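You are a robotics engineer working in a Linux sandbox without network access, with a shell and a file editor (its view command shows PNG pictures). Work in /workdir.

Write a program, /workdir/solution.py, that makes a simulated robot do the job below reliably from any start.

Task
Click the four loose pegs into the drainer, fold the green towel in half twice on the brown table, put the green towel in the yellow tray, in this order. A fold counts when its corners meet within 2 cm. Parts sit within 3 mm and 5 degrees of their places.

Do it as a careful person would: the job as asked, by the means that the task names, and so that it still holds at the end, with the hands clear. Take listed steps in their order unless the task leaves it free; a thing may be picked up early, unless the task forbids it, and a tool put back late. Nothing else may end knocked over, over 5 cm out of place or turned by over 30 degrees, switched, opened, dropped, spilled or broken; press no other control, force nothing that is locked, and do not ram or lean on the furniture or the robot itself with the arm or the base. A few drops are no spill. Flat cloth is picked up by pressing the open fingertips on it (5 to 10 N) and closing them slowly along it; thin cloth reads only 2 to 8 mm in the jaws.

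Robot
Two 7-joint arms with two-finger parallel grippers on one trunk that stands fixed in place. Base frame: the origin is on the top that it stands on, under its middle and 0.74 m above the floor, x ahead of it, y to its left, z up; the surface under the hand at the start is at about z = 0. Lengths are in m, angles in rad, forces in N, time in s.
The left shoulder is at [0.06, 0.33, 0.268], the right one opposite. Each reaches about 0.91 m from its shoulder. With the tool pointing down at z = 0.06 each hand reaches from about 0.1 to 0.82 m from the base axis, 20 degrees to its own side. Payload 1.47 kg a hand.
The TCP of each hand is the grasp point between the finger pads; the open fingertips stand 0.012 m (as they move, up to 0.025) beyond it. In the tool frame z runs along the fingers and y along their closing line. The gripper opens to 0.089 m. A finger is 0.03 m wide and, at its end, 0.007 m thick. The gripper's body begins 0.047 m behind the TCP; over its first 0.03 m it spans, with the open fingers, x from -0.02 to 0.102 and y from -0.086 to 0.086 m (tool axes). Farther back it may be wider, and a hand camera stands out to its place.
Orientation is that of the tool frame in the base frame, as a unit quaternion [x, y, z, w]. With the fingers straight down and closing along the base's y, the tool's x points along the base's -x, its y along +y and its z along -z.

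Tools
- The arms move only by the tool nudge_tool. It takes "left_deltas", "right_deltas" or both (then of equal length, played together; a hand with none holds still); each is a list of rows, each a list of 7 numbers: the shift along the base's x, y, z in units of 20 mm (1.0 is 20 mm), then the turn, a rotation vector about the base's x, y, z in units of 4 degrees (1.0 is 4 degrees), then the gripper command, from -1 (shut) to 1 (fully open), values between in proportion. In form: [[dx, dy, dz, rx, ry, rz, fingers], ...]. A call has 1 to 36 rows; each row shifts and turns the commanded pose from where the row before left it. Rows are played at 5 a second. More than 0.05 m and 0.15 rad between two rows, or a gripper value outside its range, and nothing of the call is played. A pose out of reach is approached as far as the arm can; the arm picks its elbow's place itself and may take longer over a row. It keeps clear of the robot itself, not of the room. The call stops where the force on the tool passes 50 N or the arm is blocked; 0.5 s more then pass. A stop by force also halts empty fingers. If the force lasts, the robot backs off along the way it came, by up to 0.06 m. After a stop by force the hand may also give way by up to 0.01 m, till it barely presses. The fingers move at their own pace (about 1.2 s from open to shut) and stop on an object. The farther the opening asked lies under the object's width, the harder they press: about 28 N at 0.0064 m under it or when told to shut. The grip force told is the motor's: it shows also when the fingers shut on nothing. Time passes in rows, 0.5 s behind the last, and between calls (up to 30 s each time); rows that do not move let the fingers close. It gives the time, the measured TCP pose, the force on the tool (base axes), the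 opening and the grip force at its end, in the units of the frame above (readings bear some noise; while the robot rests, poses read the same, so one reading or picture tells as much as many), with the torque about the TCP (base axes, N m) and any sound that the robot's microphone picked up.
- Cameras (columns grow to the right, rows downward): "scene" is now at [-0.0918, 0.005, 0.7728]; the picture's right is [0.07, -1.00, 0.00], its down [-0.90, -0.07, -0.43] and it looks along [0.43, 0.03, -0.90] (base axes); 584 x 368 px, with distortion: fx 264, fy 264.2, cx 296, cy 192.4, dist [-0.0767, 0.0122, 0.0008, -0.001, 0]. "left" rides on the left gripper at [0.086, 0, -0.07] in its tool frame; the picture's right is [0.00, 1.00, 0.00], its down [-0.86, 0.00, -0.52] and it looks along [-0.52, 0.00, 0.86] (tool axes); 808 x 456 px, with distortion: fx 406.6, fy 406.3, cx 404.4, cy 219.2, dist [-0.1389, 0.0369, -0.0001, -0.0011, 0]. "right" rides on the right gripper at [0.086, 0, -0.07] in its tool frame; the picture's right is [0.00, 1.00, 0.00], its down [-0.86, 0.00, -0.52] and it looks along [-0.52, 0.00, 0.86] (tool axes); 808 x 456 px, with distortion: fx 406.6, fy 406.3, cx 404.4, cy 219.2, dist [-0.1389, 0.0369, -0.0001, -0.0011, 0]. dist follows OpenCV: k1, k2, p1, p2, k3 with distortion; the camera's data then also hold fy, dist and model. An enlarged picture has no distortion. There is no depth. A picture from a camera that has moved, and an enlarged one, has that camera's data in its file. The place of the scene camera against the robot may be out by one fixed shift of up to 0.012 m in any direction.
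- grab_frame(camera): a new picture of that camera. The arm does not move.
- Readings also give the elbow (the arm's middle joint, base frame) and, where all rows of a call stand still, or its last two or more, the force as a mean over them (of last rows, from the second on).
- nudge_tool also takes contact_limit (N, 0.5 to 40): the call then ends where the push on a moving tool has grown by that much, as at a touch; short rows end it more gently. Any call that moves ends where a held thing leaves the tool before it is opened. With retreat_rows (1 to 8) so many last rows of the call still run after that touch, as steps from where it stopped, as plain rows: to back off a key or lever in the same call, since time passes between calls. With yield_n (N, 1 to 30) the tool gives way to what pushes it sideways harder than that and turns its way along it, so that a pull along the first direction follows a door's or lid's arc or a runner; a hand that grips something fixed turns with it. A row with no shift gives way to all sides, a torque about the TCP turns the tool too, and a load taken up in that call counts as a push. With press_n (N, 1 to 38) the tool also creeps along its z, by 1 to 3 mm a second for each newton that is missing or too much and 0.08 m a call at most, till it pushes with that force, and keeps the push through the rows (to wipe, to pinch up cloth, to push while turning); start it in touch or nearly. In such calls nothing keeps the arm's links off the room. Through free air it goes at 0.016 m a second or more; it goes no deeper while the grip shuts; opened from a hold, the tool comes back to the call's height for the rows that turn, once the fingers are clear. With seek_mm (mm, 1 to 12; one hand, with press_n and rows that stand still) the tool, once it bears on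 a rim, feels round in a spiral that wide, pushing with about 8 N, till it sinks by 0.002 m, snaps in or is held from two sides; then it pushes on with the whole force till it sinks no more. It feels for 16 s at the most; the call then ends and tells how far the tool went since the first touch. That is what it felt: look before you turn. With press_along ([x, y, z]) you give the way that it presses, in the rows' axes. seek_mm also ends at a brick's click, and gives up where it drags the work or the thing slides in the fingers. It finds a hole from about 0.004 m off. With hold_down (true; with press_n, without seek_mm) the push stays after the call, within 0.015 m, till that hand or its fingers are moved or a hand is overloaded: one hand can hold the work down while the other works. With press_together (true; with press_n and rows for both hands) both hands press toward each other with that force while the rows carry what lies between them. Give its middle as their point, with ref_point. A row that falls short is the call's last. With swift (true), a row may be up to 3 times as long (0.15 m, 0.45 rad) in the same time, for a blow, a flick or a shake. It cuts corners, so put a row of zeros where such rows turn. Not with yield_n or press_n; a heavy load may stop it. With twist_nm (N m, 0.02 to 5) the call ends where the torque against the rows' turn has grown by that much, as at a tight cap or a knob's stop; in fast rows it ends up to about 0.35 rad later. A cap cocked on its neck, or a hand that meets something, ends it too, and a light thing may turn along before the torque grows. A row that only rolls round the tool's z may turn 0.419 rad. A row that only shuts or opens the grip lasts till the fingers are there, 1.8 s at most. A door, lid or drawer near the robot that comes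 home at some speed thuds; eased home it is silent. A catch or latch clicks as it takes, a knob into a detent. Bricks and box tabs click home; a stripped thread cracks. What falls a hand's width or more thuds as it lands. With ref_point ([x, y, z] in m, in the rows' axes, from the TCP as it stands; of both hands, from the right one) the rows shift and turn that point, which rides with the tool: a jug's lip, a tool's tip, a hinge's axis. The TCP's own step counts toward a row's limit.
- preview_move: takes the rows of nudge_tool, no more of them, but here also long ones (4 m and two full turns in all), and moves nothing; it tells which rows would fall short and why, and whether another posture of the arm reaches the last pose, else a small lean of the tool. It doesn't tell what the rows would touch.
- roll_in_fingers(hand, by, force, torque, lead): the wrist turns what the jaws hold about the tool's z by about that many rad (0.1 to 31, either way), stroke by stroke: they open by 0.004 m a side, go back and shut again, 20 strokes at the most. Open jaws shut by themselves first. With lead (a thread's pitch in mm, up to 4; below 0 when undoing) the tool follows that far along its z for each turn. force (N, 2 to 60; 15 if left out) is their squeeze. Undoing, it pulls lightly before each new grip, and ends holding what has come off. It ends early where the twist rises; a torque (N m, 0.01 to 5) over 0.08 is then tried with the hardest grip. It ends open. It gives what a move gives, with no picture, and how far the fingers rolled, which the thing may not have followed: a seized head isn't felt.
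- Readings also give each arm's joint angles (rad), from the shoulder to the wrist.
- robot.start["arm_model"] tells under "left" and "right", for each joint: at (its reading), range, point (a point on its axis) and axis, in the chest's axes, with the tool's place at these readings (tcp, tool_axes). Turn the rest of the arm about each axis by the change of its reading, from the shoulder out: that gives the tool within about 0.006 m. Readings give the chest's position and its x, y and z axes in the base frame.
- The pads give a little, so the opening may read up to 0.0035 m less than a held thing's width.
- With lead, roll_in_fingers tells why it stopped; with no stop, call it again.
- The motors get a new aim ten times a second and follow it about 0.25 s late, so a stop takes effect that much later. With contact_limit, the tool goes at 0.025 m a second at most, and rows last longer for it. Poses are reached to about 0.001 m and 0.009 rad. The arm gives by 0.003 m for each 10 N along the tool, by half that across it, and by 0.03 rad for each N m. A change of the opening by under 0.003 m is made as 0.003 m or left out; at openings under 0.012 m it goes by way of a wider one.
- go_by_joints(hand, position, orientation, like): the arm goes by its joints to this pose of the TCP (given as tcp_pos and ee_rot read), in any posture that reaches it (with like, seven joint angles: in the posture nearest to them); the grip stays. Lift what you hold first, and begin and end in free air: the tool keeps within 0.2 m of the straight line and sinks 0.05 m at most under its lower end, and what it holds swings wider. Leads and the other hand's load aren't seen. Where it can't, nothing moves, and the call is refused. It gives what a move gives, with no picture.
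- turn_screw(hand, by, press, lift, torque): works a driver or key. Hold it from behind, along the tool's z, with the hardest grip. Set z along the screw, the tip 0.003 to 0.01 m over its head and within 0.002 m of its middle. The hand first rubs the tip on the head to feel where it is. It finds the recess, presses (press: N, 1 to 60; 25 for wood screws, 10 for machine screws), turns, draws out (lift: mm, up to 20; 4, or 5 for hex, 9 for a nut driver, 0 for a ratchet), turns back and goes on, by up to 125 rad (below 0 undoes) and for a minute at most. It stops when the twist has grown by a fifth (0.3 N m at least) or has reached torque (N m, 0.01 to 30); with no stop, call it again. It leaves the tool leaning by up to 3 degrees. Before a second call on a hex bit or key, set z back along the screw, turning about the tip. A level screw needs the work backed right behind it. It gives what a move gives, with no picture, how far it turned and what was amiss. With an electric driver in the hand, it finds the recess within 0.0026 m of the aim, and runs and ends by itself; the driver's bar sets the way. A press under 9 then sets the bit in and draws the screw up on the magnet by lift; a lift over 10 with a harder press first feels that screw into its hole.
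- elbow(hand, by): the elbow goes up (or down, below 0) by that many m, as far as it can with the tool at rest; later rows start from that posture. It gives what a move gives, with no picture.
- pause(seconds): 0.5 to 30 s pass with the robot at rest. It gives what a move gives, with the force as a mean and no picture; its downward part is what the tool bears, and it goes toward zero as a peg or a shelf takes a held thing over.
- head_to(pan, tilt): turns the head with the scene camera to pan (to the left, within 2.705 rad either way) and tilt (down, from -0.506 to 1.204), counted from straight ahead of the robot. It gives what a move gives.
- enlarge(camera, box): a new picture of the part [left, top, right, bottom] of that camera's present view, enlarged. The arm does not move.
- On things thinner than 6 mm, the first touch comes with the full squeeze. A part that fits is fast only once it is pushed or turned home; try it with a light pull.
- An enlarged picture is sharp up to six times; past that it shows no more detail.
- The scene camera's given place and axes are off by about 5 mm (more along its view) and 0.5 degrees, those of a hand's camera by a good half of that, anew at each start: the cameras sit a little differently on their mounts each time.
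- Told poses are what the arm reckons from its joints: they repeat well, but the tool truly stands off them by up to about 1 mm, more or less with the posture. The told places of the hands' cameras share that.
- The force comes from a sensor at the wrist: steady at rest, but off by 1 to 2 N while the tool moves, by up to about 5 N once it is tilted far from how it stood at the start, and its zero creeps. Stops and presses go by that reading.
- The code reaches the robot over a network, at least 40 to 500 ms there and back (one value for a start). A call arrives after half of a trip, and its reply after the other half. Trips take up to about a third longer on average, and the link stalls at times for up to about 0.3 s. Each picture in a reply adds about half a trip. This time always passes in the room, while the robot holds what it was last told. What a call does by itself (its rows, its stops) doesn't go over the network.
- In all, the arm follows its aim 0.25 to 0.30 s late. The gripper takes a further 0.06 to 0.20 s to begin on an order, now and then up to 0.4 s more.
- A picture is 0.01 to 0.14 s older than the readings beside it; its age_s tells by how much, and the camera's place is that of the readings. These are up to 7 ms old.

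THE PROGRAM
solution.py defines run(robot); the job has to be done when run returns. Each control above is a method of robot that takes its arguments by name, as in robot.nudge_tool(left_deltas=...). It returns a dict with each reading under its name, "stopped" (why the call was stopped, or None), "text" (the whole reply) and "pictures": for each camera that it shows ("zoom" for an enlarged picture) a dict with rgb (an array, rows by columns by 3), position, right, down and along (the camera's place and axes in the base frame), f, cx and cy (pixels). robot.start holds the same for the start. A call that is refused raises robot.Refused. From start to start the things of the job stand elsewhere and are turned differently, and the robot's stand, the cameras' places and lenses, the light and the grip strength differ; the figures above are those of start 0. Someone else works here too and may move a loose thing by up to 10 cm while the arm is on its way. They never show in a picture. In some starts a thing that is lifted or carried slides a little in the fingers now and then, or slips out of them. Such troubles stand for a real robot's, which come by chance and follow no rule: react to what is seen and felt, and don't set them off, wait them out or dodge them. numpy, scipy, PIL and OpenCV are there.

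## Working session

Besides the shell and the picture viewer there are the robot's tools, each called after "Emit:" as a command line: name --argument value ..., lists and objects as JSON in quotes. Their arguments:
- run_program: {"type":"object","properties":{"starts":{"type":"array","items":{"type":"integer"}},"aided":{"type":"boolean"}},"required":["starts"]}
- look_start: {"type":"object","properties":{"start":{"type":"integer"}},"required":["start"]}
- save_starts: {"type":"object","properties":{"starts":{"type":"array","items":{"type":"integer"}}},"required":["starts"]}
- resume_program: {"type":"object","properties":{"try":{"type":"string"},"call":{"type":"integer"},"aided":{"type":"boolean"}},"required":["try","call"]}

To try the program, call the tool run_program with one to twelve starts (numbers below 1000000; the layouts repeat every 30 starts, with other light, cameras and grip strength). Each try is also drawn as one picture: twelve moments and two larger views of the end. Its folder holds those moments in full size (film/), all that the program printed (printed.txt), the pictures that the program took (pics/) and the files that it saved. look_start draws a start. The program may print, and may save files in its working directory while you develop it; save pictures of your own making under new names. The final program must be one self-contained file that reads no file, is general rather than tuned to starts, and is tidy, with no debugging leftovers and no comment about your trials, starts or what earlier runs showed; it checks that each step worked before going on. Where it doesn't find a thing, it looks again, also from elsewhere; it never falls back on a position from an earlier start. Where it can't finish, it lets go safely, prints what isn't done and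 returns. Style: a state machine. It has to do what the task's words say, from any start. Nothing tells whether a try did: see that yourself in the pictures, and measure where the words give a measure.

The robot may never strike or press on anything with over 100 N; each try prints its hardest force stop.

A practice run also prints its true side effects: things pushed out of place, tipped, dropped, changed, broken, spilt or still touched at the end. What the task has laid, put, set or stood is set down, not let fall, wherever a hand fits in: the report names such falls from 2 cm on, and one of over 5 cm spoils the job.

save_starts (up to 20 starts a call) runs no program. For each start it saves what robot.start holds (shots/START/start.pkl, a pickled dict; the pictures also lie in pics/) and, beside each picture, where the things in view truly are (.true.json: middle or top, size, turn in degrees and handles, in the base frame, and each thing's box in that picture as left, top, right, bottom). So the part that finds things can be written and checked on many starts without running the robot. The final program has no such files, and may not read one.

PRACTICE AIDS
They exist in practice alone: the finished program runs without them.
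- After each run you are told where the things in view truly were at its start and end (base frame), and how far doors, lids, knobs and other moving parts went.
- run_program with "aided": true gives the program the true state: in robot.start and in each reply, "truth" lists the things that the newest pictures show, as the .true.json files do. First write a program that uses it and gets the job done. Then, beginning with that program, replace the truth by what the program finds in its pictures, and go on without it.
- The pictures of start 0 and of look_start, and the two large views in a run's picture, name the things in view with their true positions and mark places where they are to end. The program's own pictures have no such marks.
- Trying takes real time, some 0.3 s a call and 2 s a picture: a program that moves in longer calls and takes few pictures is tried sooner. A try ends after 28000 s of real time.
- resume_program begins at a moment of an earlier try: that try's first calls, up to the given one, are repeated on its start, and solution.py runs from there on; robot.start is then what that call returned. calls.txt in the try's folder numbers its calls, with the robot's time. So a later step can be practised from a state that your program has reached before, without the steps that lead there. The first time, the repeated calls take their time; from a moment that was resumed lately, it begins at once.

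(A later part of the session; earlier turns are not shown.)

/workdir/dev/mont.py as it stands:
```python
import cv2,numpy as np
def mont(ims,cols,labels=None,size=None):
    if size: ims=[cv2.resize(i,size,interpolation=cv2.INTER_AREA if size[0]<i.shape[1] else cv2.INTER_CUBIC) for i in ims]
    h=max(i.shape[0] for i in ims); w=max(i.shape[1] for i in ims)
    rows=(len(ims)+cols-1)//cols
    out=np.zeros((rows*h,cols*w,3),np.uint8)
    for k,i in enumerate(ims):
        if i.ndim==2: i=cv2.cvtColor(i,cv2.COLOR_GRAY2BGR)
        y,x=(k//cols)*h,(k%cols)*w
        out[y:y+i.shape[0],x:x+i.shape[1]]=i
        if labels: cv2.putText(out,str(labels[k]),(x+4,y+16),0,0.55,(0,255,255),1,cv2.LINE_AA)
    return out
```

View /workdir/view/sc0.png

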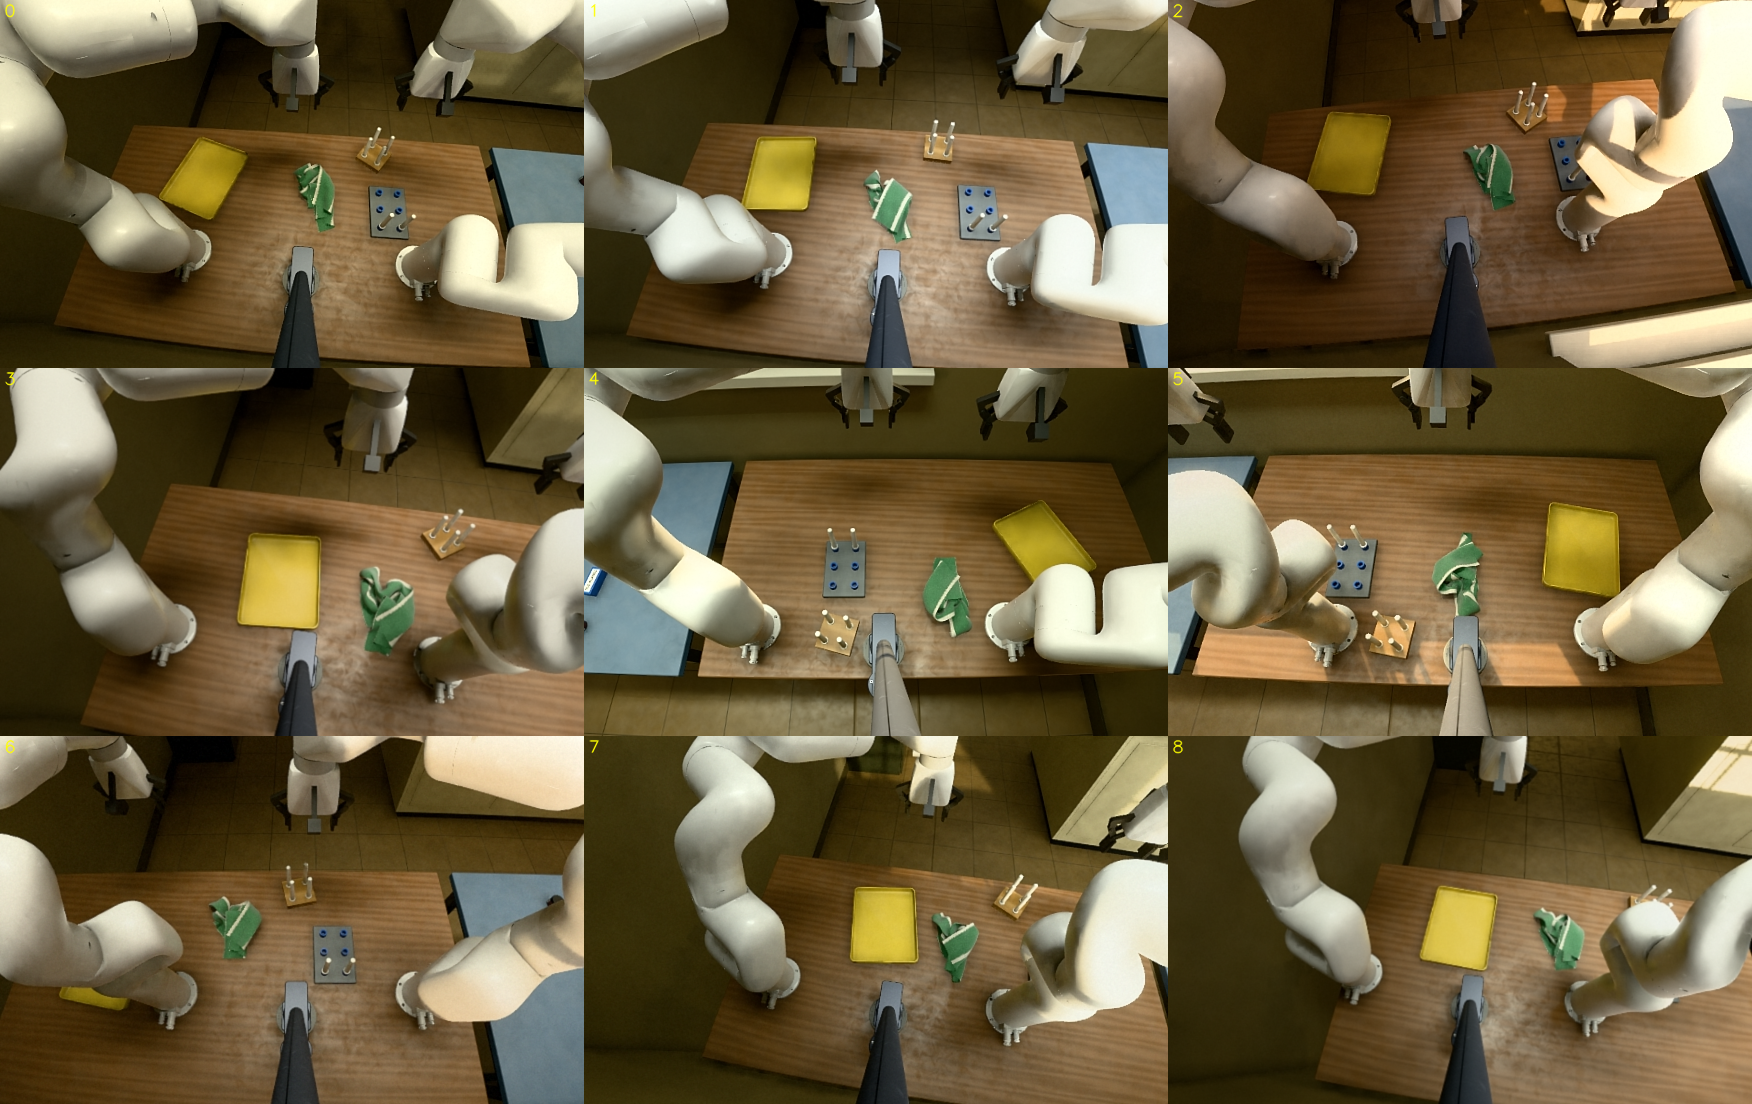

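View /workdir/view/sc18.png

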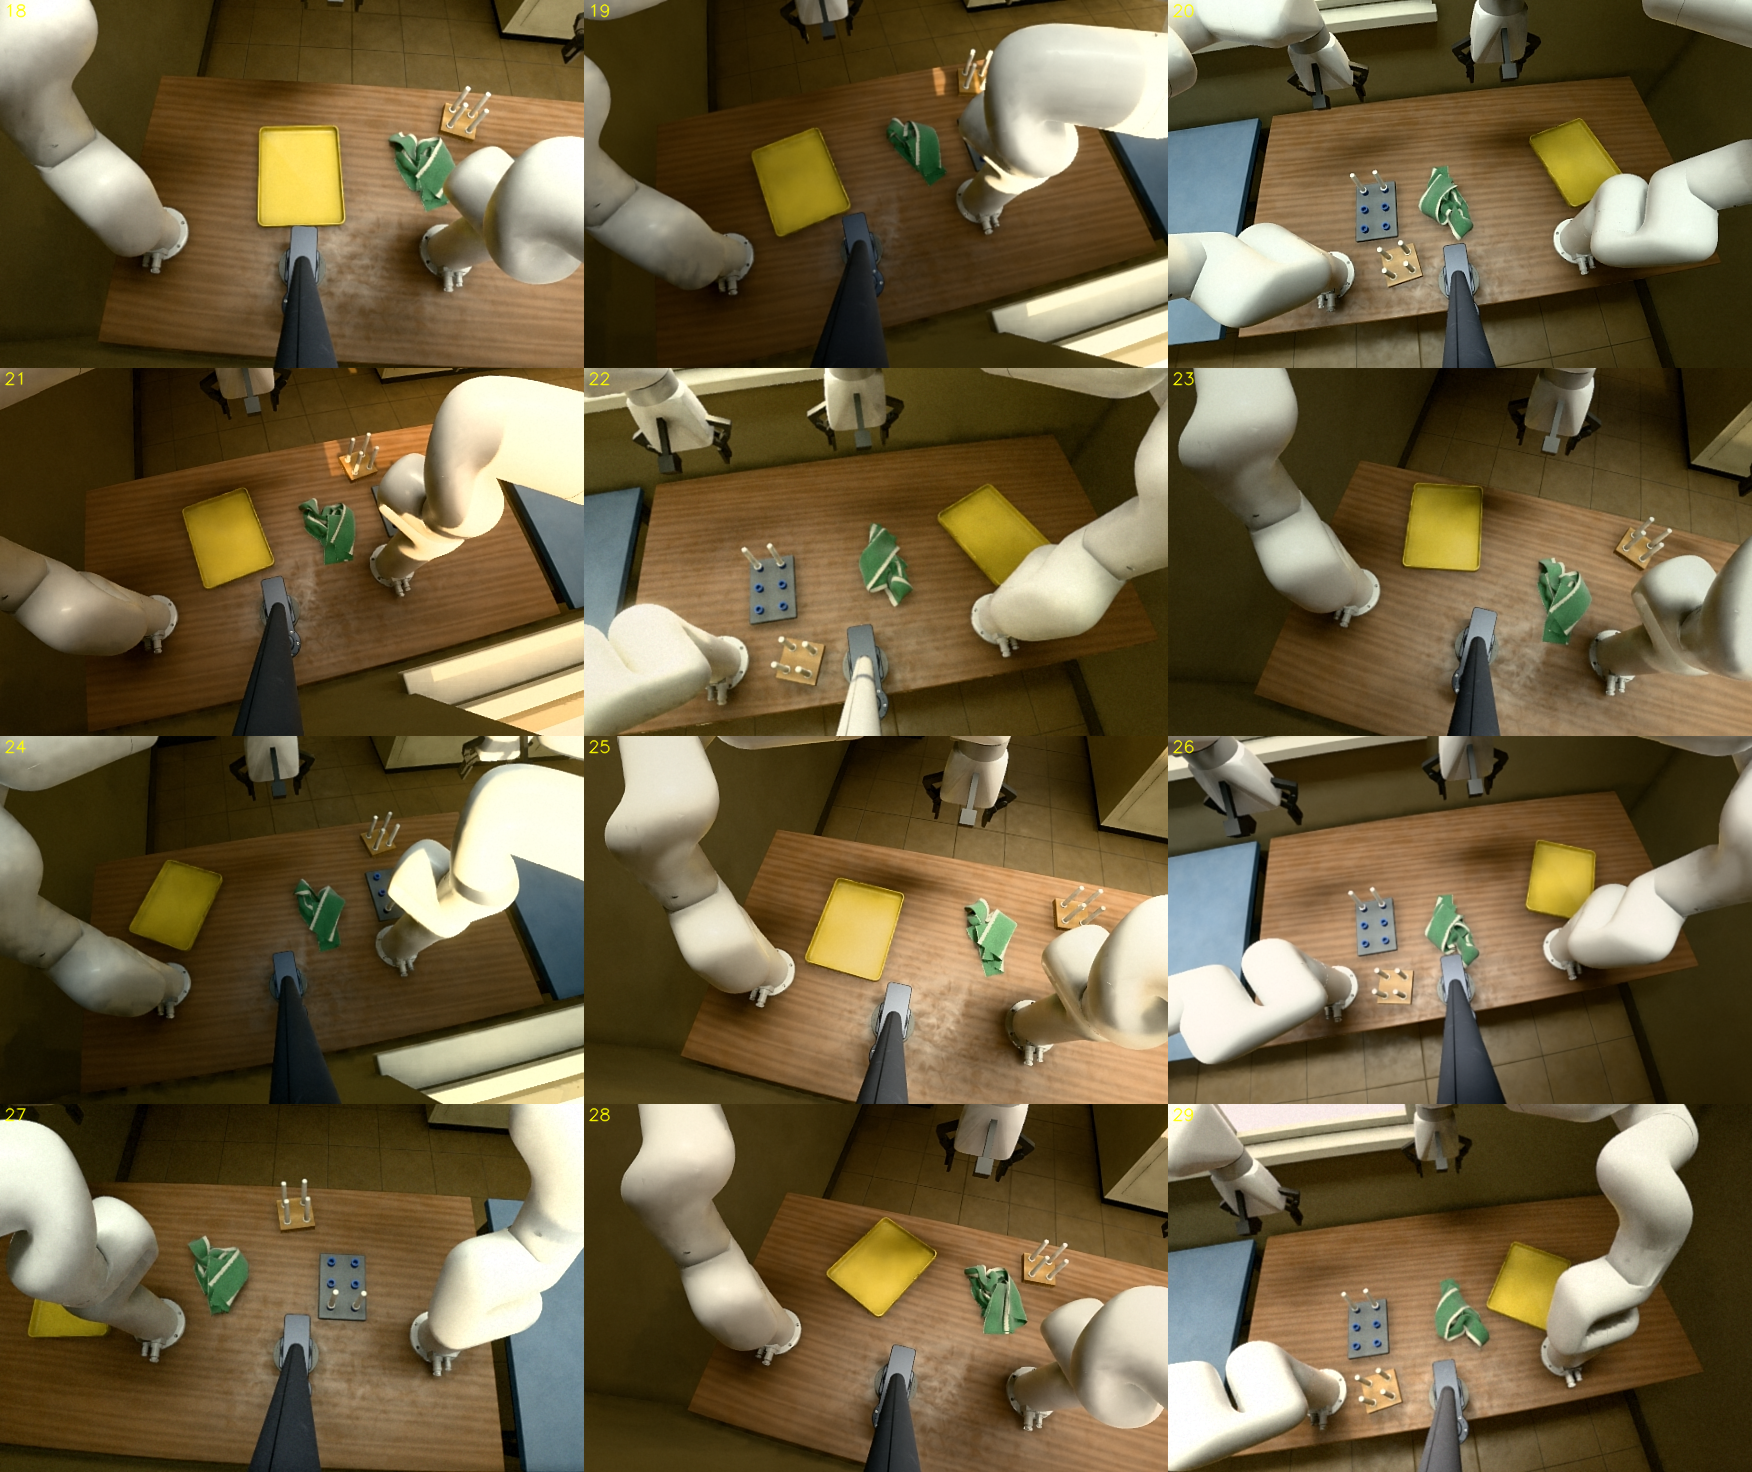

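```bash
cd /workdir
cat > solution.py <<'E'
import numpy as np, time, os
from scipy.spatial.transform import Rotation as R
def run(robot):
    print(os.getcwd(), os.listdir('.'), dir(robot))
    st=robot.start
    S={'r':st}
    def pose(h): return np.array(S['r'][h+'_tcp_pos']), R.from_quat(S['r'][h+'_ee_rot'])
    def move(h,p,rot=None,g=1,step=0.04,**kw):
        p0,r0=pose(h)
        rot=rot if rot is not None else r0
        rv=(rot*r0.inv()).as_rotvec(); d=np.array(p)-p0
        n=int(max(1,np.ceil(np.linalg.norm(d)/step),np.ceil(np.linalg.norm(rv)/0.14)))
        rows=[list(d/n/0.02)+list(rv/n/np.radians(4))+[g]]*n
        t=time.time()
        r=robot.nudge_tool(**{h+'_deltas':rows},**kw); S['r']=r
        print('MOVE',h,p,n,round(time.time()-t,2),r['text'],list(r['pictures']), [k for k in r])
    D=R.from_quat([0,1,0,0])
    move('right',[0.25,-0.255,0.22],D)
    t=time.time(); r=robot.grab_frame(camera='right'); print(time.time()-t,r['text'],list(r))
    t=time.time(); r=robot.enlarge(camera='right',box=[250,50,550,300]); print(time.time()-t,r['text'],{k:(v if k!='rgb' else v.shape) for k,v in r['pictures']['zoom'].items()})
    move('right',[0.38,-0.22,0.18],D)
    r=robot.grab_frame(camera='right')
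    move('left',[0.28,-0.0,0.18],D)
    r=robot.grab_frame(camera='left')
    r=robot.enlarge(camera='scene',box=[270,150,360,240]);print(r['text'],{k:(v if k!='rgb' else v.shape) for k,v in r['pictures']['zoom'].items()})
    print(r.get('truth'))
    r=robot.preview_move(left_deltas=[[0,-25,0,0,0,0,1]]); print(r)
    r=robot.head_to(pan=0.0,tilt=1.1); print(r['text'],list(r['pictures']))
E
```

```text
(no output)
```

Emit:
run_program --starts '[0]' --aided true

```text
start 0: the program ran to its end; ended at 8 s after 10 calls; force stops 0; side effects: none; picture: runs/003_start0/film.png
truly, at the start (base frame, m): drainer peg middle [0.432, -0.254, 0.061], turned 55.0 degrees; drainer peg middle [0.391, -0.226, 0.061], turned 55.0 degrees; drainer peg middle [0.461, -0.213, 0.061], turned 55.0 degrees; drainer peg middle [0.42, -0.185, 0.061], turned 55.0 degrees; green towel middle [0.278, -0.026, 0.02], its own corners [[0.373, -0.005, 0.001], [0.283, 0.02, 0.001], [0.146, -0.044, 0.001], [0.229, -0.017, 0.025]], 19% lying open; brown table top [0.165, 0.03, 0.0], turned -90.0 degrees; yellow tray top [0.305, 0.338, 0.004], turned -108.0 degrees; peg block middle [0.426, -0.22, 0.01], turned 55.0 degrees; glassware drainer middle [0.225, -0.255, 0.064], turned 90.0 degrees; yellow tray middle [0.305, 0.338, 0.011], turned 72.0 degrees
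truly, at the end (base frame, m): drainer peg middle [0.432, -0.254, 0.061], turned 55.0 degrees; drainer peg middle [0.391, -0.226, 0.061], turned 55.0 degrees; drainer peg middle [0.461, -0.213, 0.061], turned 55.0 degrees; drainer peg middle [0.42, -0.185, 0.061], turned 55.0 degrees; green towel middle [0.278, -0.026, 0.02], its own corners [[0.373, -0.005, 0.001], [0.283, 0.02, 0.001], [0.146, -0.044, 0.001], [0.229, -0.017, 0.025]], 19% lying open; brown table top [0.165, 0.03, 0.0], turned -90.0 degrees; yellow tray top [0.305, 0.338, 0.004], turned -108.0 degrees; peg block middle [0.426, -0.22, 0.01], turned 55.0 degrees; glassware drainer middle [0.225, -0.255, 0.064], turned 90.0 degrees; yellow tray middle [0.305, 0.338, 0.011], turned 72.0 degrees
ort by 0.308 m and 0.0 rad; no clear posture reaches the last pose from here)', 'left hand would fall short': 'row 1 (row 1: the arm would meet the other arm; short by 0.308 m and 0.0 rad; no clear posture reaches the last pose from here)', 'truth': [{'name': 'drainer peg', 'centre': [0.432, -0.254, 0.061], 'size': [0.018, 0.018, 0.109], 'yaw': 55.0, 'tilt': 0, 'foot_top_z': [0.006, 0.115]}, {'name': 'drainer peg', 'centre': [0.391, -0.226, 0.061], 'size': [0.018, 0.018, 0.109], 'yaw': 55.0, 'tilt': 0, 'foot_top_z': [0.006, 0.115]}, {'name': 'drainer peg', 'centre': [0.461, -0.213, 0.061], 'size': [0.018, 0.018, 0.109], 'yaw': 55.0, 'tilt': 0, 'foot_top_z': [0.006, 0.115]}, {'name': 'drainer peg', 'centre': [0.42, -0.185, 0.061], 'size': [0.018, 0.018, 0.109], 'yaw': 55.0, 'tilt': 0, 'foot_top_z': [0.006, 0.115]}, {'name': 'green towel', 'centre': [0.278, -0.026, 0.02], 'corners': [[0.379, -0.001, 0.015], [0.343, 0.051, 0.001], [0.146, -0.044, 0.001], [0.165, -0.091, 0.006]], 'top_z': 0.06, 'own_corners': [[0.373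, -0.005, 0.001], [0.283, 0.02, 0.001], [0.146, -0.044, 0.001], [0.229, -0.017, 0.025]], 'lies_open': 0.19}, {'name': 'brown table', 'top': [0.165, 0.03, 0.0], 'size': [1.29, 0.69], 'yaw': -90.0}, {'name': 'yellow tray', 'top': [0.305, 0.338, 0.004], 'size': [0.192, 0.252], 'yaw': -108.0}, {'name': 'peg block', 'centre': [0.426, -0.22, 0.01], 'size': [0.09, 0.09, 0.02], 'yaw': 55.0, 'tilt': 0, 'foot_top_z': [0.0, 0.02]}, {'name': 'glassware drainer', 'centre': [0.225, -0.255, 0.064], 'size': [0.115, 0.17, 0.127], 'yaw': 90.0, 'tilt': 0, 'foot_top_z': [0.0, 0.127]}, {'name': 'yellow tray', 'centre': [0.305, 0.338, 0.011], 'size': [0.2, 0.26, 0.022], 'yaw': 72.0, 'tilt': 0, 'foot_top_z': [0.0, 0.022]}], 'pictures': {}}
t: 7.7
left_tcp_pos: [0.2798, -0.0001, 0.1802]
left_ee_rot: [0.0, 1.0, 0.0, 0.0]
left_ft_force: [0.5, 0.4, -0.1]
left_torque: [-0.06, 0.07, 0.0]
left_gripper_width: 0.0889
left_grasp_force: 0.1
left_joint angles: [0.808, -0.187, 0.169, 2.384, 0.038, 0.942, -2.19]
left_elbow: [0.0511, 0.3261, 0.5662]
right_tcp_pos: [0.3803, -0.2206, 0.1801]
right_ee_rot: [0.001, 1.0, 0.0, 0.001]
right_ft_force: [0.0, -0.1, -0.1]
right_torque: [0.01, 0.0, 0.0]
right_gripper_width: 0.0889
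right_grasp_force: 0.0
right_joint angles: [1.337, -0.658, -0.922, 2.536, -0.574, 1.114, -2.332]
right_elbow: [0.0651, -0.489, 0.519]
chest position: [-0.0, -0.0003, 0.268]
chest axes: [[1.0, 0.0, 0.0], [0.0, 1.0, 0.0], [0.0, 0.0, 1.0]]
head pan, tilt: [0.002, 1.098] []
```

```bash
cd /workdir; ls -R runs/003_start0 | head -60; cat runs/003_start0/calls.txt | cut -c1-200; head -c 4500 runs/003_start0/printed.txt; grep -n "position" runs/003_start0/printed.txt | grep along | cut -c1-600
```

```text
runs/003_start0:
calls.txt
film
film.png
pics
printed.txt
solution.py

runs/003_start0/film:
00_0s.png
01_0s.png
02_0s.png
03_6s.png
04_6s.png
05_6s.png
06_6s.png
07_6s.png
08_6s.png
09_8s.png
10_8s.png
11_8s.png

runs/003_start0/pics:
000_left.json
000_left.png
000_right.json
000_right.png
000_scene.json
000_scene.png
002_right.json
002_right.png
003_zoom.json
003_zoom.png
005_right.json
005_right.png
008_left.json
008_left.png
009_zoom.json
009_zoom.png
1 1.4 s nudge_tool
2 1.7 s grab_frame
3 2.0 s enlarge
4 3.7 s nudge_tool
5 3.9 s grab_frame
6 5.5 s nudge_tool
7 5.7 s grab_frame
8 6.1 s enlarge
9 6.4 s preview_move
10 7.7 s head_to
/workdir/runs/003_start0 ['.link', 'solution.py', 'printed.txt', 'pics'] ['Refused', '__class__', '__delattr__', '__dict__', '__dir__', '__doc__', '__eq__', '__firstlineno__', '__format__', '__ge__', '__getattr__', '__getattribute__', '__getstate__', '__gt__', '__hash__', '__init__', '__init_subclass__', '__le__', '__lt__', '__module__', '__ne__', '__new__', '__reduce__', '__reduce_ex__', '__repr__', '__setattr__', '__sizeof__', '__static_attributes__', '__str__', '__subclasshook__', '__weakref__', '_answer', '_n', 'start']
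MOVE right [0.25, -0.255, 0.22] 4 0.88 t: 1.4
left_tcp_pos: [0.3896, 0.0421, 0.2824]
left_ee_rot: [0.0, 1.0, 0.0, 0.0]
left_ft_force: [0.0, -0.1, -0.1]
left_torque: [0.02, 0.0, 0.0]
left_gripper_width: 0.0889
left_grasp_force: 0.1
left_joint angles: [0.703, -0.136, 0.014, 2.033, 0.002, 1.244, -2.426]
left_elbow: [0.069, 0.321, 0.5651]
right_tcp_pos: [0.2503, -0.2547, 0.2195]
right_ee_rot: [0.001, 1.0, -0.001, 0.002]
right_ft_force: [-0.1, -0.7, -0.2]
right_torque: [0.1, -0.01, 0.0]
right_gripper_width: 0.0889
right_grasp_force: 0.1
right_joint angles: [1.089, -1.194, -0.511, 2.786, -0.478, 1.506, -2.22]
right_elbow: [-0.036, -0.568, 0.4191]
right joints allow a turn about the tool's z of: [5.934, -1.745]
chest position: [-0.0, -0.0003, 0.268]
chest axes: [[1.0, 0.0, 0.0], [0.0, 1.0, 0.0], [0.0, 0.0, 1.0]]
head pan, tilt: [0.073, 1.121] [] ['stopped', 'text', 't', 'left_tcp_pos', 'left_ee_rot', 'left_ft_force', 'left_torque', 'left_gripper_width', 'left_grasp_force', 'left_joint angles', 'left_elbow', 'right_tcp_pos', 'right_ee_rot', 'right_ft_force', 'right_torque', 'right_gripper_width', 'right_grasp_force', 'right_joint angles', 'right_elbow', "right joints allow a turn about the tool's z of", 'chest position', 'chest axes', 'head pan, tilt', 'truth', 'pictures']
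1.0045700073242188 taken ['stopped', 'text', 'taken', 'truth', 'pictures']
0.7872445583343506 1.75 times; it has an f, cx and cy of its own {'position': array([ 0.1638, -0.2555,  0.2897]), 'right': array([1.6e-03, 1.0e+00, 6.0e-04]), 'down': array([ 0.8548, -0.0017,  0.5189]), 'along': array([ 5.189e-01, -4.000e-04, -8.548e-01]), 'f': 712.7, 'cx': 411.8, 'cy': 309.9, 'age_s': 0.033, 'rgb': (455, 808, 3)}
MOVE right [0.38, -0.22, 0.18] 4 0.9 t: 3.7
left_tcp_pos: [0.3896, 0.0421, 0.2825]
left_ee_rot: [0.0, 1.0, 0.0, 0.0]
left_ft_force: [0.3, 0.3, 0.1]
left_torque: [-0.04, 0.04, -0.01]
left_gripper_width: 0.0889
left_grasp_force: 0.0
left_joint angles: [0.703, -0.136, 0.014, 2.033, 0.002, 1.244, -2.426]
left_elbow: [0.0689, 0.3219, 0.5651]
right_tcp_pos: [0.3796, -0.2208, 0.1801]
right_ee_rot: [0.001, 1.0, -0.002, -0.002]
right_ft_force: [0.0, -0.2, -0.1]
right_torque: [0.02, 0.0, 0.01]
right_gripper_width: 0.0889
right_grasp_force: 0.1
right_joint angles: [1.339, -0.656, -0.922, 2.534, -0.571, 1.121, -2.332]
right_elbow: [0.0651, -0.489, 0.52]
right joints allow a turn about the tool's z of: [5.934, -1.222]
chest position: [-0.0, -0.0003, 0.268]
chest axes: [[1.0, 0.0, 0.0], [0.0, 1.0, 0.0], [0.0, 0.0, 1.0]]
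head pan, tilt: [0.073, 1.121] [] ['stopped', 'text', 't', 'left_tcp_pos', 'left_ee_rot', 'left_ft_force', 'left_torque', 'left_gripper_width', 'left_grasp_force', 'left_joint angles', 'left_elbow', 'right_tcp_pos', 'right_ee_rot', 'right_ft_force', 'right_torque', 'right_gripper_width', 'right_grasp_force', 'right_joint angles', 'right_elbow', "right joints allow a turn about the tool's z of", 'chest position', 'chest axes', 'head pan, tilt', 'truth', 'pictures']
MOVE left [0.28, -0.0, 0.18] 4 1.03 t: 5.5
left_tcp_pos: [0.2796, -0.0002, 0.1798]
left_ee_rot: [0.0, 1.0, 0.001, 0.001]
left_ft_force: [0.4, 0.1, -0.1]
left_torque: [-0.02, 0.06, 0.01]
left_gripper_width: 0.0889
left_grasp_force: 0.1
left_joint angles: [0.808, -0.185, 0.171, 2.382, 0.037, 0.942, -2.185]
left_elbow: [0.0511, 0.3261, 0.5662]
right_tcp_pos: [0.3803, -0.2205, 0.1801]
right_ee_rot: [0.001, 1.0, 0.0, 0.001]
right_ft_force: [-0.2, -0.1, 0.4]
right_torque: [0.02, -0.03, 0.01]
right_gripper_width: 0.0889
right_grasp_force: 0.1
right_joint angles: [1.337, -0.658, -0.922, 2.536, -0.574, 1.114, -2.332]
right_elbow: [0.0651, -0.489, 0.519]
left joints allow a turn about the tool's z of: [0.873, -5.934]
chest position: [-0.0, -0.0003, 0.268]
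chest axes: [[1.0, 0.0, 0.0], [0.0, 1.0, 0.0], [0.0, 0.0, 1.0]]
head pan, tilt: [0.073, 1.121] [] ['stopped', 'text', 't', 'left_tcp_pos', 'left_ee_rot', 'left_ft_force', 'left_torque', 'left_gripper_width', 'left_grasp_force', 'left24:0.7872445583343506 1.75 times; it has an f, cx and cy of its own {'position': array([ 0.1638, -0.2555,  0.2897]), 'right': array([1.6e-03, 1.0e+00, 6.0e-04]), 'down': array([ 0.8548, -0.0017,  0.5189]), 'along': array([ 5.189e-01, -4.000e-04, -8.548e-01]), 'f': 712.7, 'cx': 411.8, 'cy': 309.9, 'age_s': 0.033, 'rgb': (455, 808, 3)}
67:4.11 times; it has an f, cx and cy of its own {'position': array([-0.0918,  0.005 ,  0.7728]), 'right': array([ 0.0728, -0.9973,  0.    ]), 'down': array([-0.8982, -0.0656, -0.4346]), 'along': array([ 0.4335,  0.0316, -0.9006]), 'f': 1085.5, 'cx': 213.0, 'cy': 175.3, 'age_s': 0.037, 'rgb': (372, 584, 3)}
```

```bash
cd /workdir/dev; python -c "
from mont import *
p='../runs/003_start0/pics/'
cv2.imwrite('../view/a.png',mont([cv2.imread(p+f+'.png') for f in ['003_zoom','005_right','008_left','009_zoom']],2))"
```

```text
(no output)
```

View /workdir/view/a.png

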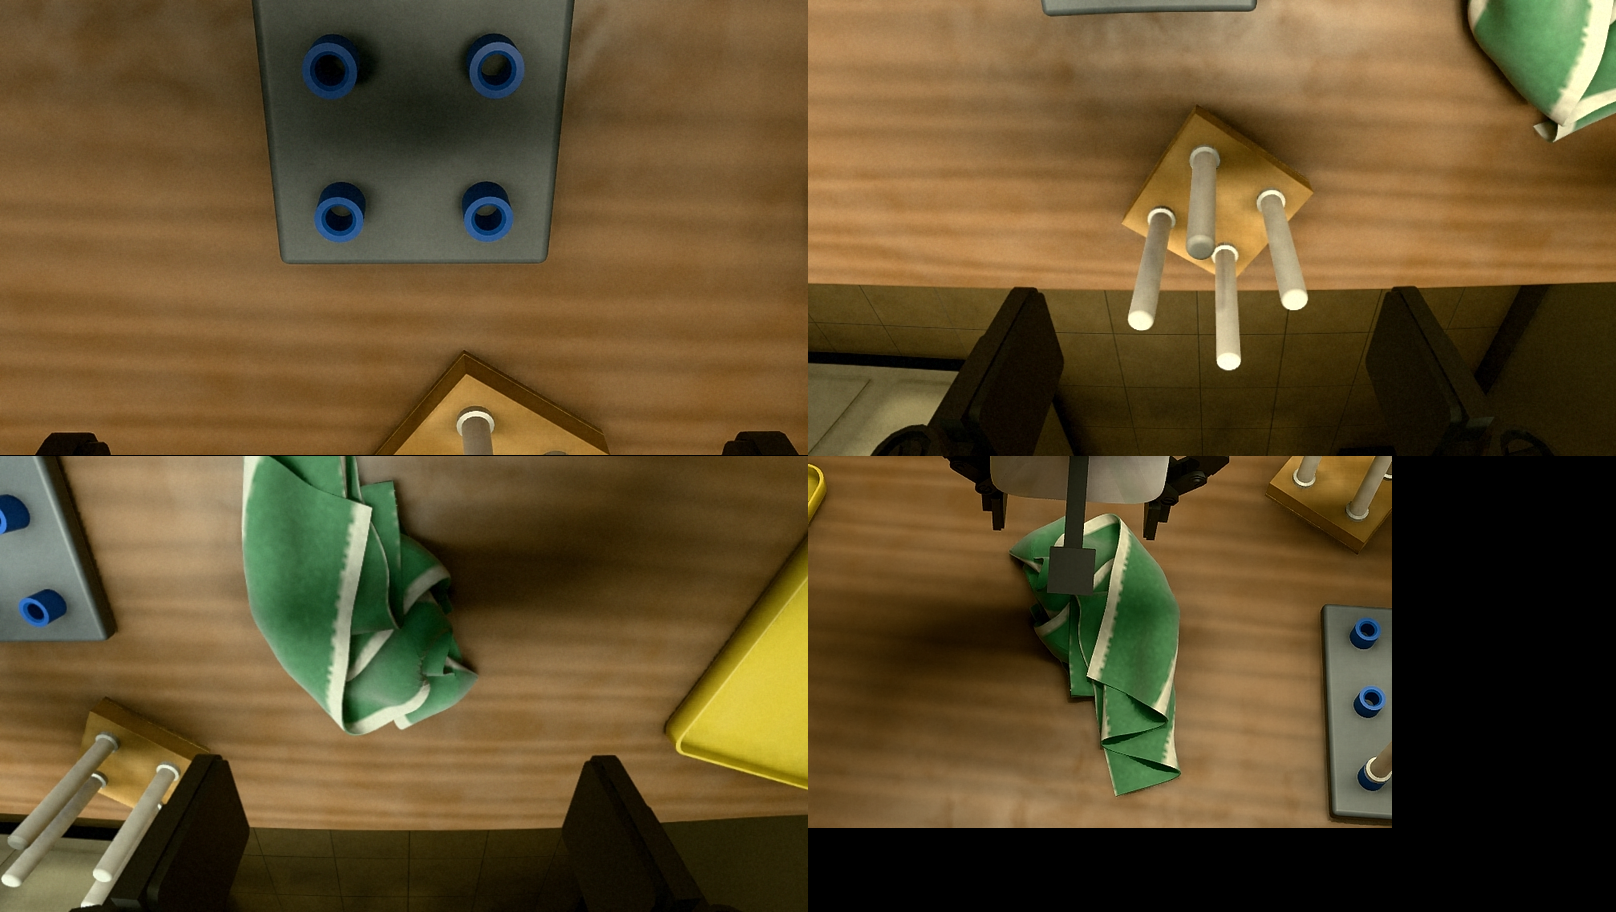

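```bash
cd /workdir; cat > dev/lib0.py <<'E'
import numpy as np, time, cv2
from scipy.spatial.transform import Rotation as R, Slerp
DOWN=R.from_quat([0,1,0,0])
def down(yaw=0,tilt=0): return R.from_euler('z',yaw,degrees=True)*R.from_euler('y',tilt,degrees=True)*DOWN
def gw(w): return float(np.clip(2*w/0.089-1,-1,1))
class Bot:
    def __init__(s,robot):
        s.rb=robot; s.r=robot.start
        s.g={h:(gw(s.r[h+'_gripper_width']) if s.r[h+'_grasp_force']<3 else -1) for h in('left','right')}
    def pose(s,h): return np.array(s.r[h+'_tcp_pos']),R.from_quat(s.r[h+'_ee_rot'])
    def rows(s,h,p,rot,n,g):
        p0,r0=s.pose(h)
        p=p0 if p is None else np.array(p,float); rot=r0 if rot is None else rot
        rv=(rot*r0.inv()).as_rotvec(); d=p-p0
        return [[float(v) for v in list(d/n/0.02)+list(rv/n/np.radians(4))]+[g]]*n
    def n(s,h,p,rot,step):
        p0,r0=s.pose(h)
        p=p0 if p is None else np.array(p,float); rot=r0 if rot is None else rot
        return int(min(36,max(1,np.ceil(np.linalg.norm(p-p0)/step),np.ceil((rot*r0.inv()).magnitude()/0.14))))
    def call(s,tag='',**kw):
        t=time.time(); r=s.rb.nudge_tool(**kw); s.r=r
        out=f"t={r['t']} real={time.time()-t:.1f} {tag} stop={r['stopped']}"
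        for h in('left','right'):
            if h+'_deltas' in kw: out+=f" | {h} p={r[h+'_tcp_pos']} F={r[h+'_ft_force']} w={r[h+'_gripper_width']} gf={r[h+'_grasp_force']}"
        known=('t','stopped','text','truth','pictures','chest position','chest axes','head pan, tilt')
        ex={k:v for k,v in r.items() if k not in known and not k.startswith('left_') and not k.startswith('right_') and 'joints allow' not in k}
        print(out,ex if ex else ''); return r
    def move(s,h,p=None,rot=None,g=None,step=0.04,n=None,**kw):
        if g is not None: s.g[h]=g
        n=n or s.n(h,p,rot,step)
        return s.call('move',**{h+'_deltas':s.rows(h,p,rot,n,s.g[h])},**kw)
    def both(s,pl,pr,rl=None,rr=None,step=0.04,n=None,**kw):
        n=n or max(s.n('left',pl,rl,step),s.n('right',pr,rr,step))
        return s.call('both',left_deltas=s.rows('left',pl,rl,n,s.g['left']),right_deltas=s.rows('right',pr,rr,n,s.g['right']),**kw)
    def grip(s,h,g,n=1,**kw):
        gs=np.linspace(s.g[h],g,n+1)[1:]; s.g[h]=g
        return s.call('grip',**{h+'_deltas':[[0]*6+[float(x)] for x in gs]},**kw)
    def pic(s,c):
        r=s.rb.grab_frame(camera=c); s.tr=r.get('truth'); return r['pictures'][c]
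    def zoom(s,c,box):
        r=s.rb.enlarge(camera=c,box=[int(b) for b in box]); s.tr=r.get('truth'); return r['pictures']['zoom']
    def towel(s,r=None):
        for x in (s.tr if r is None else r['truth']):
            if x['name']=='green towel': return x
E
cat > solution.py <<'E'
import sys; sys.path.insert(0,'/workdir/dev')
from lib0 import *
def run(robot):
    b=Bot(robot)
    T=b.towel(robot.start); c=np.array(T['own_corners'])
    b.move('right',[0.38,-0.35,0.35],down())
    p=c[2]+np.array([0.012,-0.012,0])
    b.move('left',[p[0],p[1],0.1],down(0),g=gw(0.04))
    b.pic('left')
    b.move('left',[p[0],p[1],0.035])
    b.move('left',[p[0],p[1],0.0],contact_limit=4,n=10)
    b.pic('left')
    b.grip('left',-1,n=8,press_n=7)
    b.pic('left')
    b.move('left',[p[0],p[1],0.1],step=0.02)
    b.pic('scene'); print(b.towel())
    b.move('left',[0.35,0,0.5],step=0.03)
    b.pic('scene'); print(b.towel())
    b.r=robot.pause(seconds=2)
    b.pic('scene'); print(b.towel())
    b.move('right',[0.35,-0.3,0.25],R.from_euler('x',60,degrees=True)*down(90))
    b.pic('right'); print(b.towel())
E
```

```text
(no output)
```

Emit:
run_program --starts '[0]' --aided true

```text
start 0: the program ran to its end; ended at 30 s after 16 calls; force stops 0; side effects: tea towel is still touched; picture: runs/004_start0/film.png
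truly, at the start (base frame, m): drainer peg middle [0.432, -0.254, 0.061], turned 55.0 degrees; drainer peg middle [0.391, -0.226, 0.061], turned 55.0 degrees; drainer peg middle [0.461, -0.213, 0.061], turned 55.0 degrees; drainer peg middle [0.42, -0.185, 0.061], turned 55.0 degrees; green towel middle [0.278, -0.026, 0.02], its own corners [[0.373, -0.005, 0.001], [0.283, 0.02, 0.001], [0.146, -0.044, 0.001], [0.229, -0.017, 0.025]], 19% lying open; brown table top [0.165, 0.03, 0.0], turned -90.0 degrees; yellow tray top [0.305, 0.338, 0.004], turned -108.0 degrees; peg block middle [0.426, -0.22, 0.01], turned 55.0 degrees; glassware drainer middle [0.225, -0.255, 0.064], turned 90.0 degrees; yellow tray middle [0.305, 0.338, 0.011], turned 72.0 degrees
truly, at the end (base frame, m): drainer peg middle [0.432, -0.254, 0.061], turned 55.0 degrees; drainer peg middle [0.391, -0.226, 0.061], turned 55.0 degrees; drainer peg middle [0.461, -0.213, 0.061], turned 55.0 degrees; drainer peg middle [0.42, -0.185, 0.061], turned 55.0 degrees; green towel middle [0.389, 0.001, 0.297], its own corners [[0.347, 0.016, 0.087], [0.372, -0.017, 0.149], [0.338, 0.001, 0.475], [0.345, 0.009, 0.328]], 10% lying open; brown table top [0.165, 0.03, 0.0], turned -90.0 degrees; yellow tray top [0.305, 0.338, 0.004], turned -108.0 degrees; peg block middle [0.426, -0.22, 0.01], turned 55.0 degrees; glassware drainer middle [0.225, -0.255, 0.064], turned 90.0 degrees
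 move stop=None | right p=[0.3795, -0.3496, 0.3502] F=[-0.2, 0.6, 0.4] w=0.0889 gf=0.1 
t=4.3 real=1.7 move stop=None | left p=[0.1584, -0.0556, 0.1002] F=[0.3, 0.3, -0.1] w=0.0403 gf=0.0 
t=5.8 real=1.1 move stop=None | left p=[0.1583, -0.0562, 0.0353] F=[-0.1, 0.2, 0.3] w=0.0403 gf=0.0 
t=7.4 real=3.0 move stop=stopped in row 4 (left hand): the force on the tool changed by as much as was asked; the commanded pose now lies on the row's line, as far along as the tool got | left p=[0.1587, -0.0559, 0.0266] F=[0.1, 0.5, 1.4] w=0.0403 gf=0.1 {'stopped in row 4 (left hand)': "the force on the tool changed by as much as was asked; the commanded pose now lies on the row's line, as far along as the tool got"}
t=16.5 real=15.9 grip stop=None | left p=[0.159, -0.0578, 0.027] F=[0.6, -0.1, 5.7] w=0.0043 gf=5.0 
t=18.5 real=7.4 move stop=None | left p=[0.1572, -0.0536, 0.0963] F=[-0.1, 0.3, -0.3] w=0.0043 gf=5.5 
{'name': 'green towel', 'centre': [0.272, -0.027, 0.032], 'corners': [[0.38, -0.001, 0.015], [0.342, 0.051, 0.001], [0.147, -0.053, 0.072], [0.165, -0.069, 0.065]], 'top_z': 0.091, 'own_corners': [[0.373, -0.005, 0.001], [0.283, 0.02, 0.001], [0.147, -0.053, 0.072], [0.219, -0.01, 0.054]], 'lies_open': 0.17}
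t=23.4 real=11.5 move stop=None | left p=[0.3487, 0.0008, 0.4993] F=[0.1, 0.2, -0.4] w=0.004 gf=5.0 
{'name': 'green towel', 'centre': [0.392, 0.002, 0.297], 'corners': [[0.454, 0.004, 0.138], [0.391, 0.058, 0.305], [0.339, 0.002, 0.475], [0.428, -0.052, 0.162]], 'top_z': 0.491, 'own_corners': [[0.355, 0.017, 0.087], [0.378, -0.015, 0.149], [0.339, 0.002, 0.475], [0.345, 0.006, 0.33]], 'lies_open': 0.09}
{'name': 'green towel', 'centre': [0.388, 0.0, 0.297], 'corners': [[0.445, -0.016, 0.139], [0.407, 0.059, 0.299], [0.337, 0.022, 0.13], [0.402, -0.059, 0.148]], 'top_z': 0.491, 'own_corners': [[0.343, 0.013, 0.088], [0.37, -0.02, 0.15], [0.339, 0.002, 0.475], [0.345, 0.008, 0.329]], 'lies_open': 0.09}
t=29.2 real=4.2 move stop=None | right p=[0.3621, -0.32, 0.2914] F=[0.0, -0.3, 0.0] w=0.0889 gf=0.2 {'right hand out of reach, approached as far as the arm can': 'row 9 (row 9: joint 2, 7 at its end (1 is at the shoulder); short by 0.007 m and 0.105 rad)'}
{'name': 'green towel', 'centre': [0.389, 0.001, 0.297], 'corners': [[0.447, -0.016, 0.139], [0.407, 0.06, 0.299], [0.34, 0.024, 0.129], [0.403, -0.058, 0.147]], 'top_z': 0.491, 'own_corners': [[0.347, 0.016, 0.087], [0.372, -0.018, 0.149], [0.339, 0.001, 0.475], [0.346, 0.008, 0.328]], 'lies_open': 0.1}
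```

```bash
cd /workdir; d=$(ls -d runs/* | tail -1); echo $d; cat $d/printed.txt; ls $d/pics/*.png
```

```text
runs/004_start0
t=1.2 real=0.9 move stop=None | right p=[0.3795, -0.3496, 0.3502] F=[-0.2, 0.6, 0.4] w=0.0889 gf=0.1 
t=4.3 real=1.7 move stop=None | left p=[0.1584, -0.0556, 0.1002] F=[0.3, 0.3, -0.1] w=0.0403 gf=0.0 
t=5.8 real=1.1 move stop=None | left p=[0.1583, -0.0562, 0.0353] F=[-0.1, 0.2, 0.3] w=0.0403 gf=0.0 
t=7.4 real=3.0 move stop=stopped in row 4 (left hand): the force on the tool changed by as much as was asked; the commanded pose now lies on the row's line, as far along as the tool got | left p=[0.1587, -0.0559, 0.0266] F=[0.1, 0.5, 1.4] w=0.0403 gf=0.1 {'stopped in row 4 (left hand)': "the force on the tool changed by as much as was asked; the commanded pose now lies on the row's line, as far along as the tool got"}
t=16.5 real=15.9 grip stop=None | left p=[0.159, -0.0578, 0.027] F=[0.6, -0.1, 5.7] w=0.0043 gf=5.0 
t=18.5 real=7.4 move stop=None | left p=[0.1572, -0.0536, 0.0963] F=[-0.1, 0.3, -0.3] w=0.0043 gf=5.5 
{'name': 'green towel', 'centre': [0.272, -0.027, 0.032], 'corners': [[0.38, -0.001, 0.015], [0.342, 0.051, 0.001], [0.147, -0.053, 0.072], [0.165, -0.069, 0.065]], 'top_z': 0.091, 'own_corners': [[0.373, -0.005, 0.001], [0.283, 0.02, 0.001], [0.147, -0.053, 0.072], [0.219, -0.01, 0.054]], 'lies_open': 0.17}
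t=23.4 real=11.5 move stop=None | left p=[0.3487, 0.0008, 0.4993] F=[0.1, 0.2, -0.4] w=0.004 gf=5.0 
{'name': 'green towel', 'centre': [0.392, 0.002, 0.297], 'corners': [[0.454, 0.004, 0.138], [0.391, 0.058, 0.305], [0.339, 0.002, 0.475], [0.428, -0.052, 0.162]], 'top_z': 0.491, 'own_corners': [[0.355, 0.017, 0.087], [0.378, -0.015, 0.149], [0.339, 0.002, 0.475], [0.345, 0.006, 0.33]], 'lies_open': 0.09}
{'name': 'green towel', 'centre': [0.388, 0.0, 0.297], 'corners': [[0.445, -0.016, 0.139], [0.407, 0.059, 0.299], [0.337, 0.022, 0.13], [0.402, -0.059, 0.148]], 'top_z': 0.491, 'own_corners': [[0.343, 0.013, 0.088], [0.37, -0.02, 0.15], [0.339, 0.002, 0.475], [0.345, 0.008, 0.329]], 'lies_open': 0.09}
t=29.2 real=4.2 move stop=None | right p=[0.3621, -0.32, 0.2914] F=[0.0, -0.3, 0.0] w=0.0889 gf=0.2 {'right hand out of reach, approached as far as the arm can': 'row 9 (row 9: joint 2, 7 at its end (1 is at the shoulder); short by 0.007 m and 0.105 rad)'}
{'name': 'green towel', 'centre': [0.389, 0.001, 0.297], 'corners': [[0.447, -0.016, 0.139], [0.407, 0.06, 0.299], [0.34, 0.024, 0.129], [0.403, -0.058, 0.147]], 'top_z': 0.491, 'own_corners': [[0.347, 0.016, 0.087], [0.372, -0.018, 0.149], [0.339, 0.001, 0.475], [0.346, 0.008, 0.328]], 'lies_open': 0.1}
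runs/004_start0/pics/000_left.png
runs/004_start0/pics/000_right.png
runs/004_start0/pics/000_scene.png
runs/004_start0/pics/003_left.png
runs/004_start0/pics/007_left.png
runs/004_start0/pics/010_left.png
runs/004_start0/pics/012_scene.png
runs/004_start0/pics/014_scene.png
runs/004_start0/pics/016_scene.png
runs/004_start0/pics/018_right.png
```

```bash
cd /workdir/dev; cat > show.py <<'E'
import sys,glob,os
from mont import *
# usage: show.py rundir|last cols scale names...
d=sys.argv[1]
if d=='last': d=sorted(glob.glob('/workdir/runs/*'))[-1]
elif not d.startswith('/'): d=sorted(glob.glob('/workdir/runs/'+d+'*'))[-1]
cols=int(sys.argv[2]); sc=float(sys.argv[3]); fs=[]
for n in sys.argv[4:]:
    fs+=sorted(glob.glob(d+'/pics/'+n+'*.png')) or sorted(glob.glob(d+'/'+n+'*.png')) or sorted(glob.glob(d+'/'+n+'*.jpg'))
ims=[cv2.imread(f) for f in fs]
ims=[cv2.resize(i,None,fx=sc,fy=sc,interpolation=cv2.INTER_AREA if sc<1 else cv2.INTER_CUBIC) for i in ims]
cv2.imwrite('/workdir/view/a.png',mont(ims,cols,[os.path.basename(f)[:-4] for f in fs])); print(len(fs))
E
python show.py last 3 0.7 003 007 010 012 016 018
```

```text
6
```

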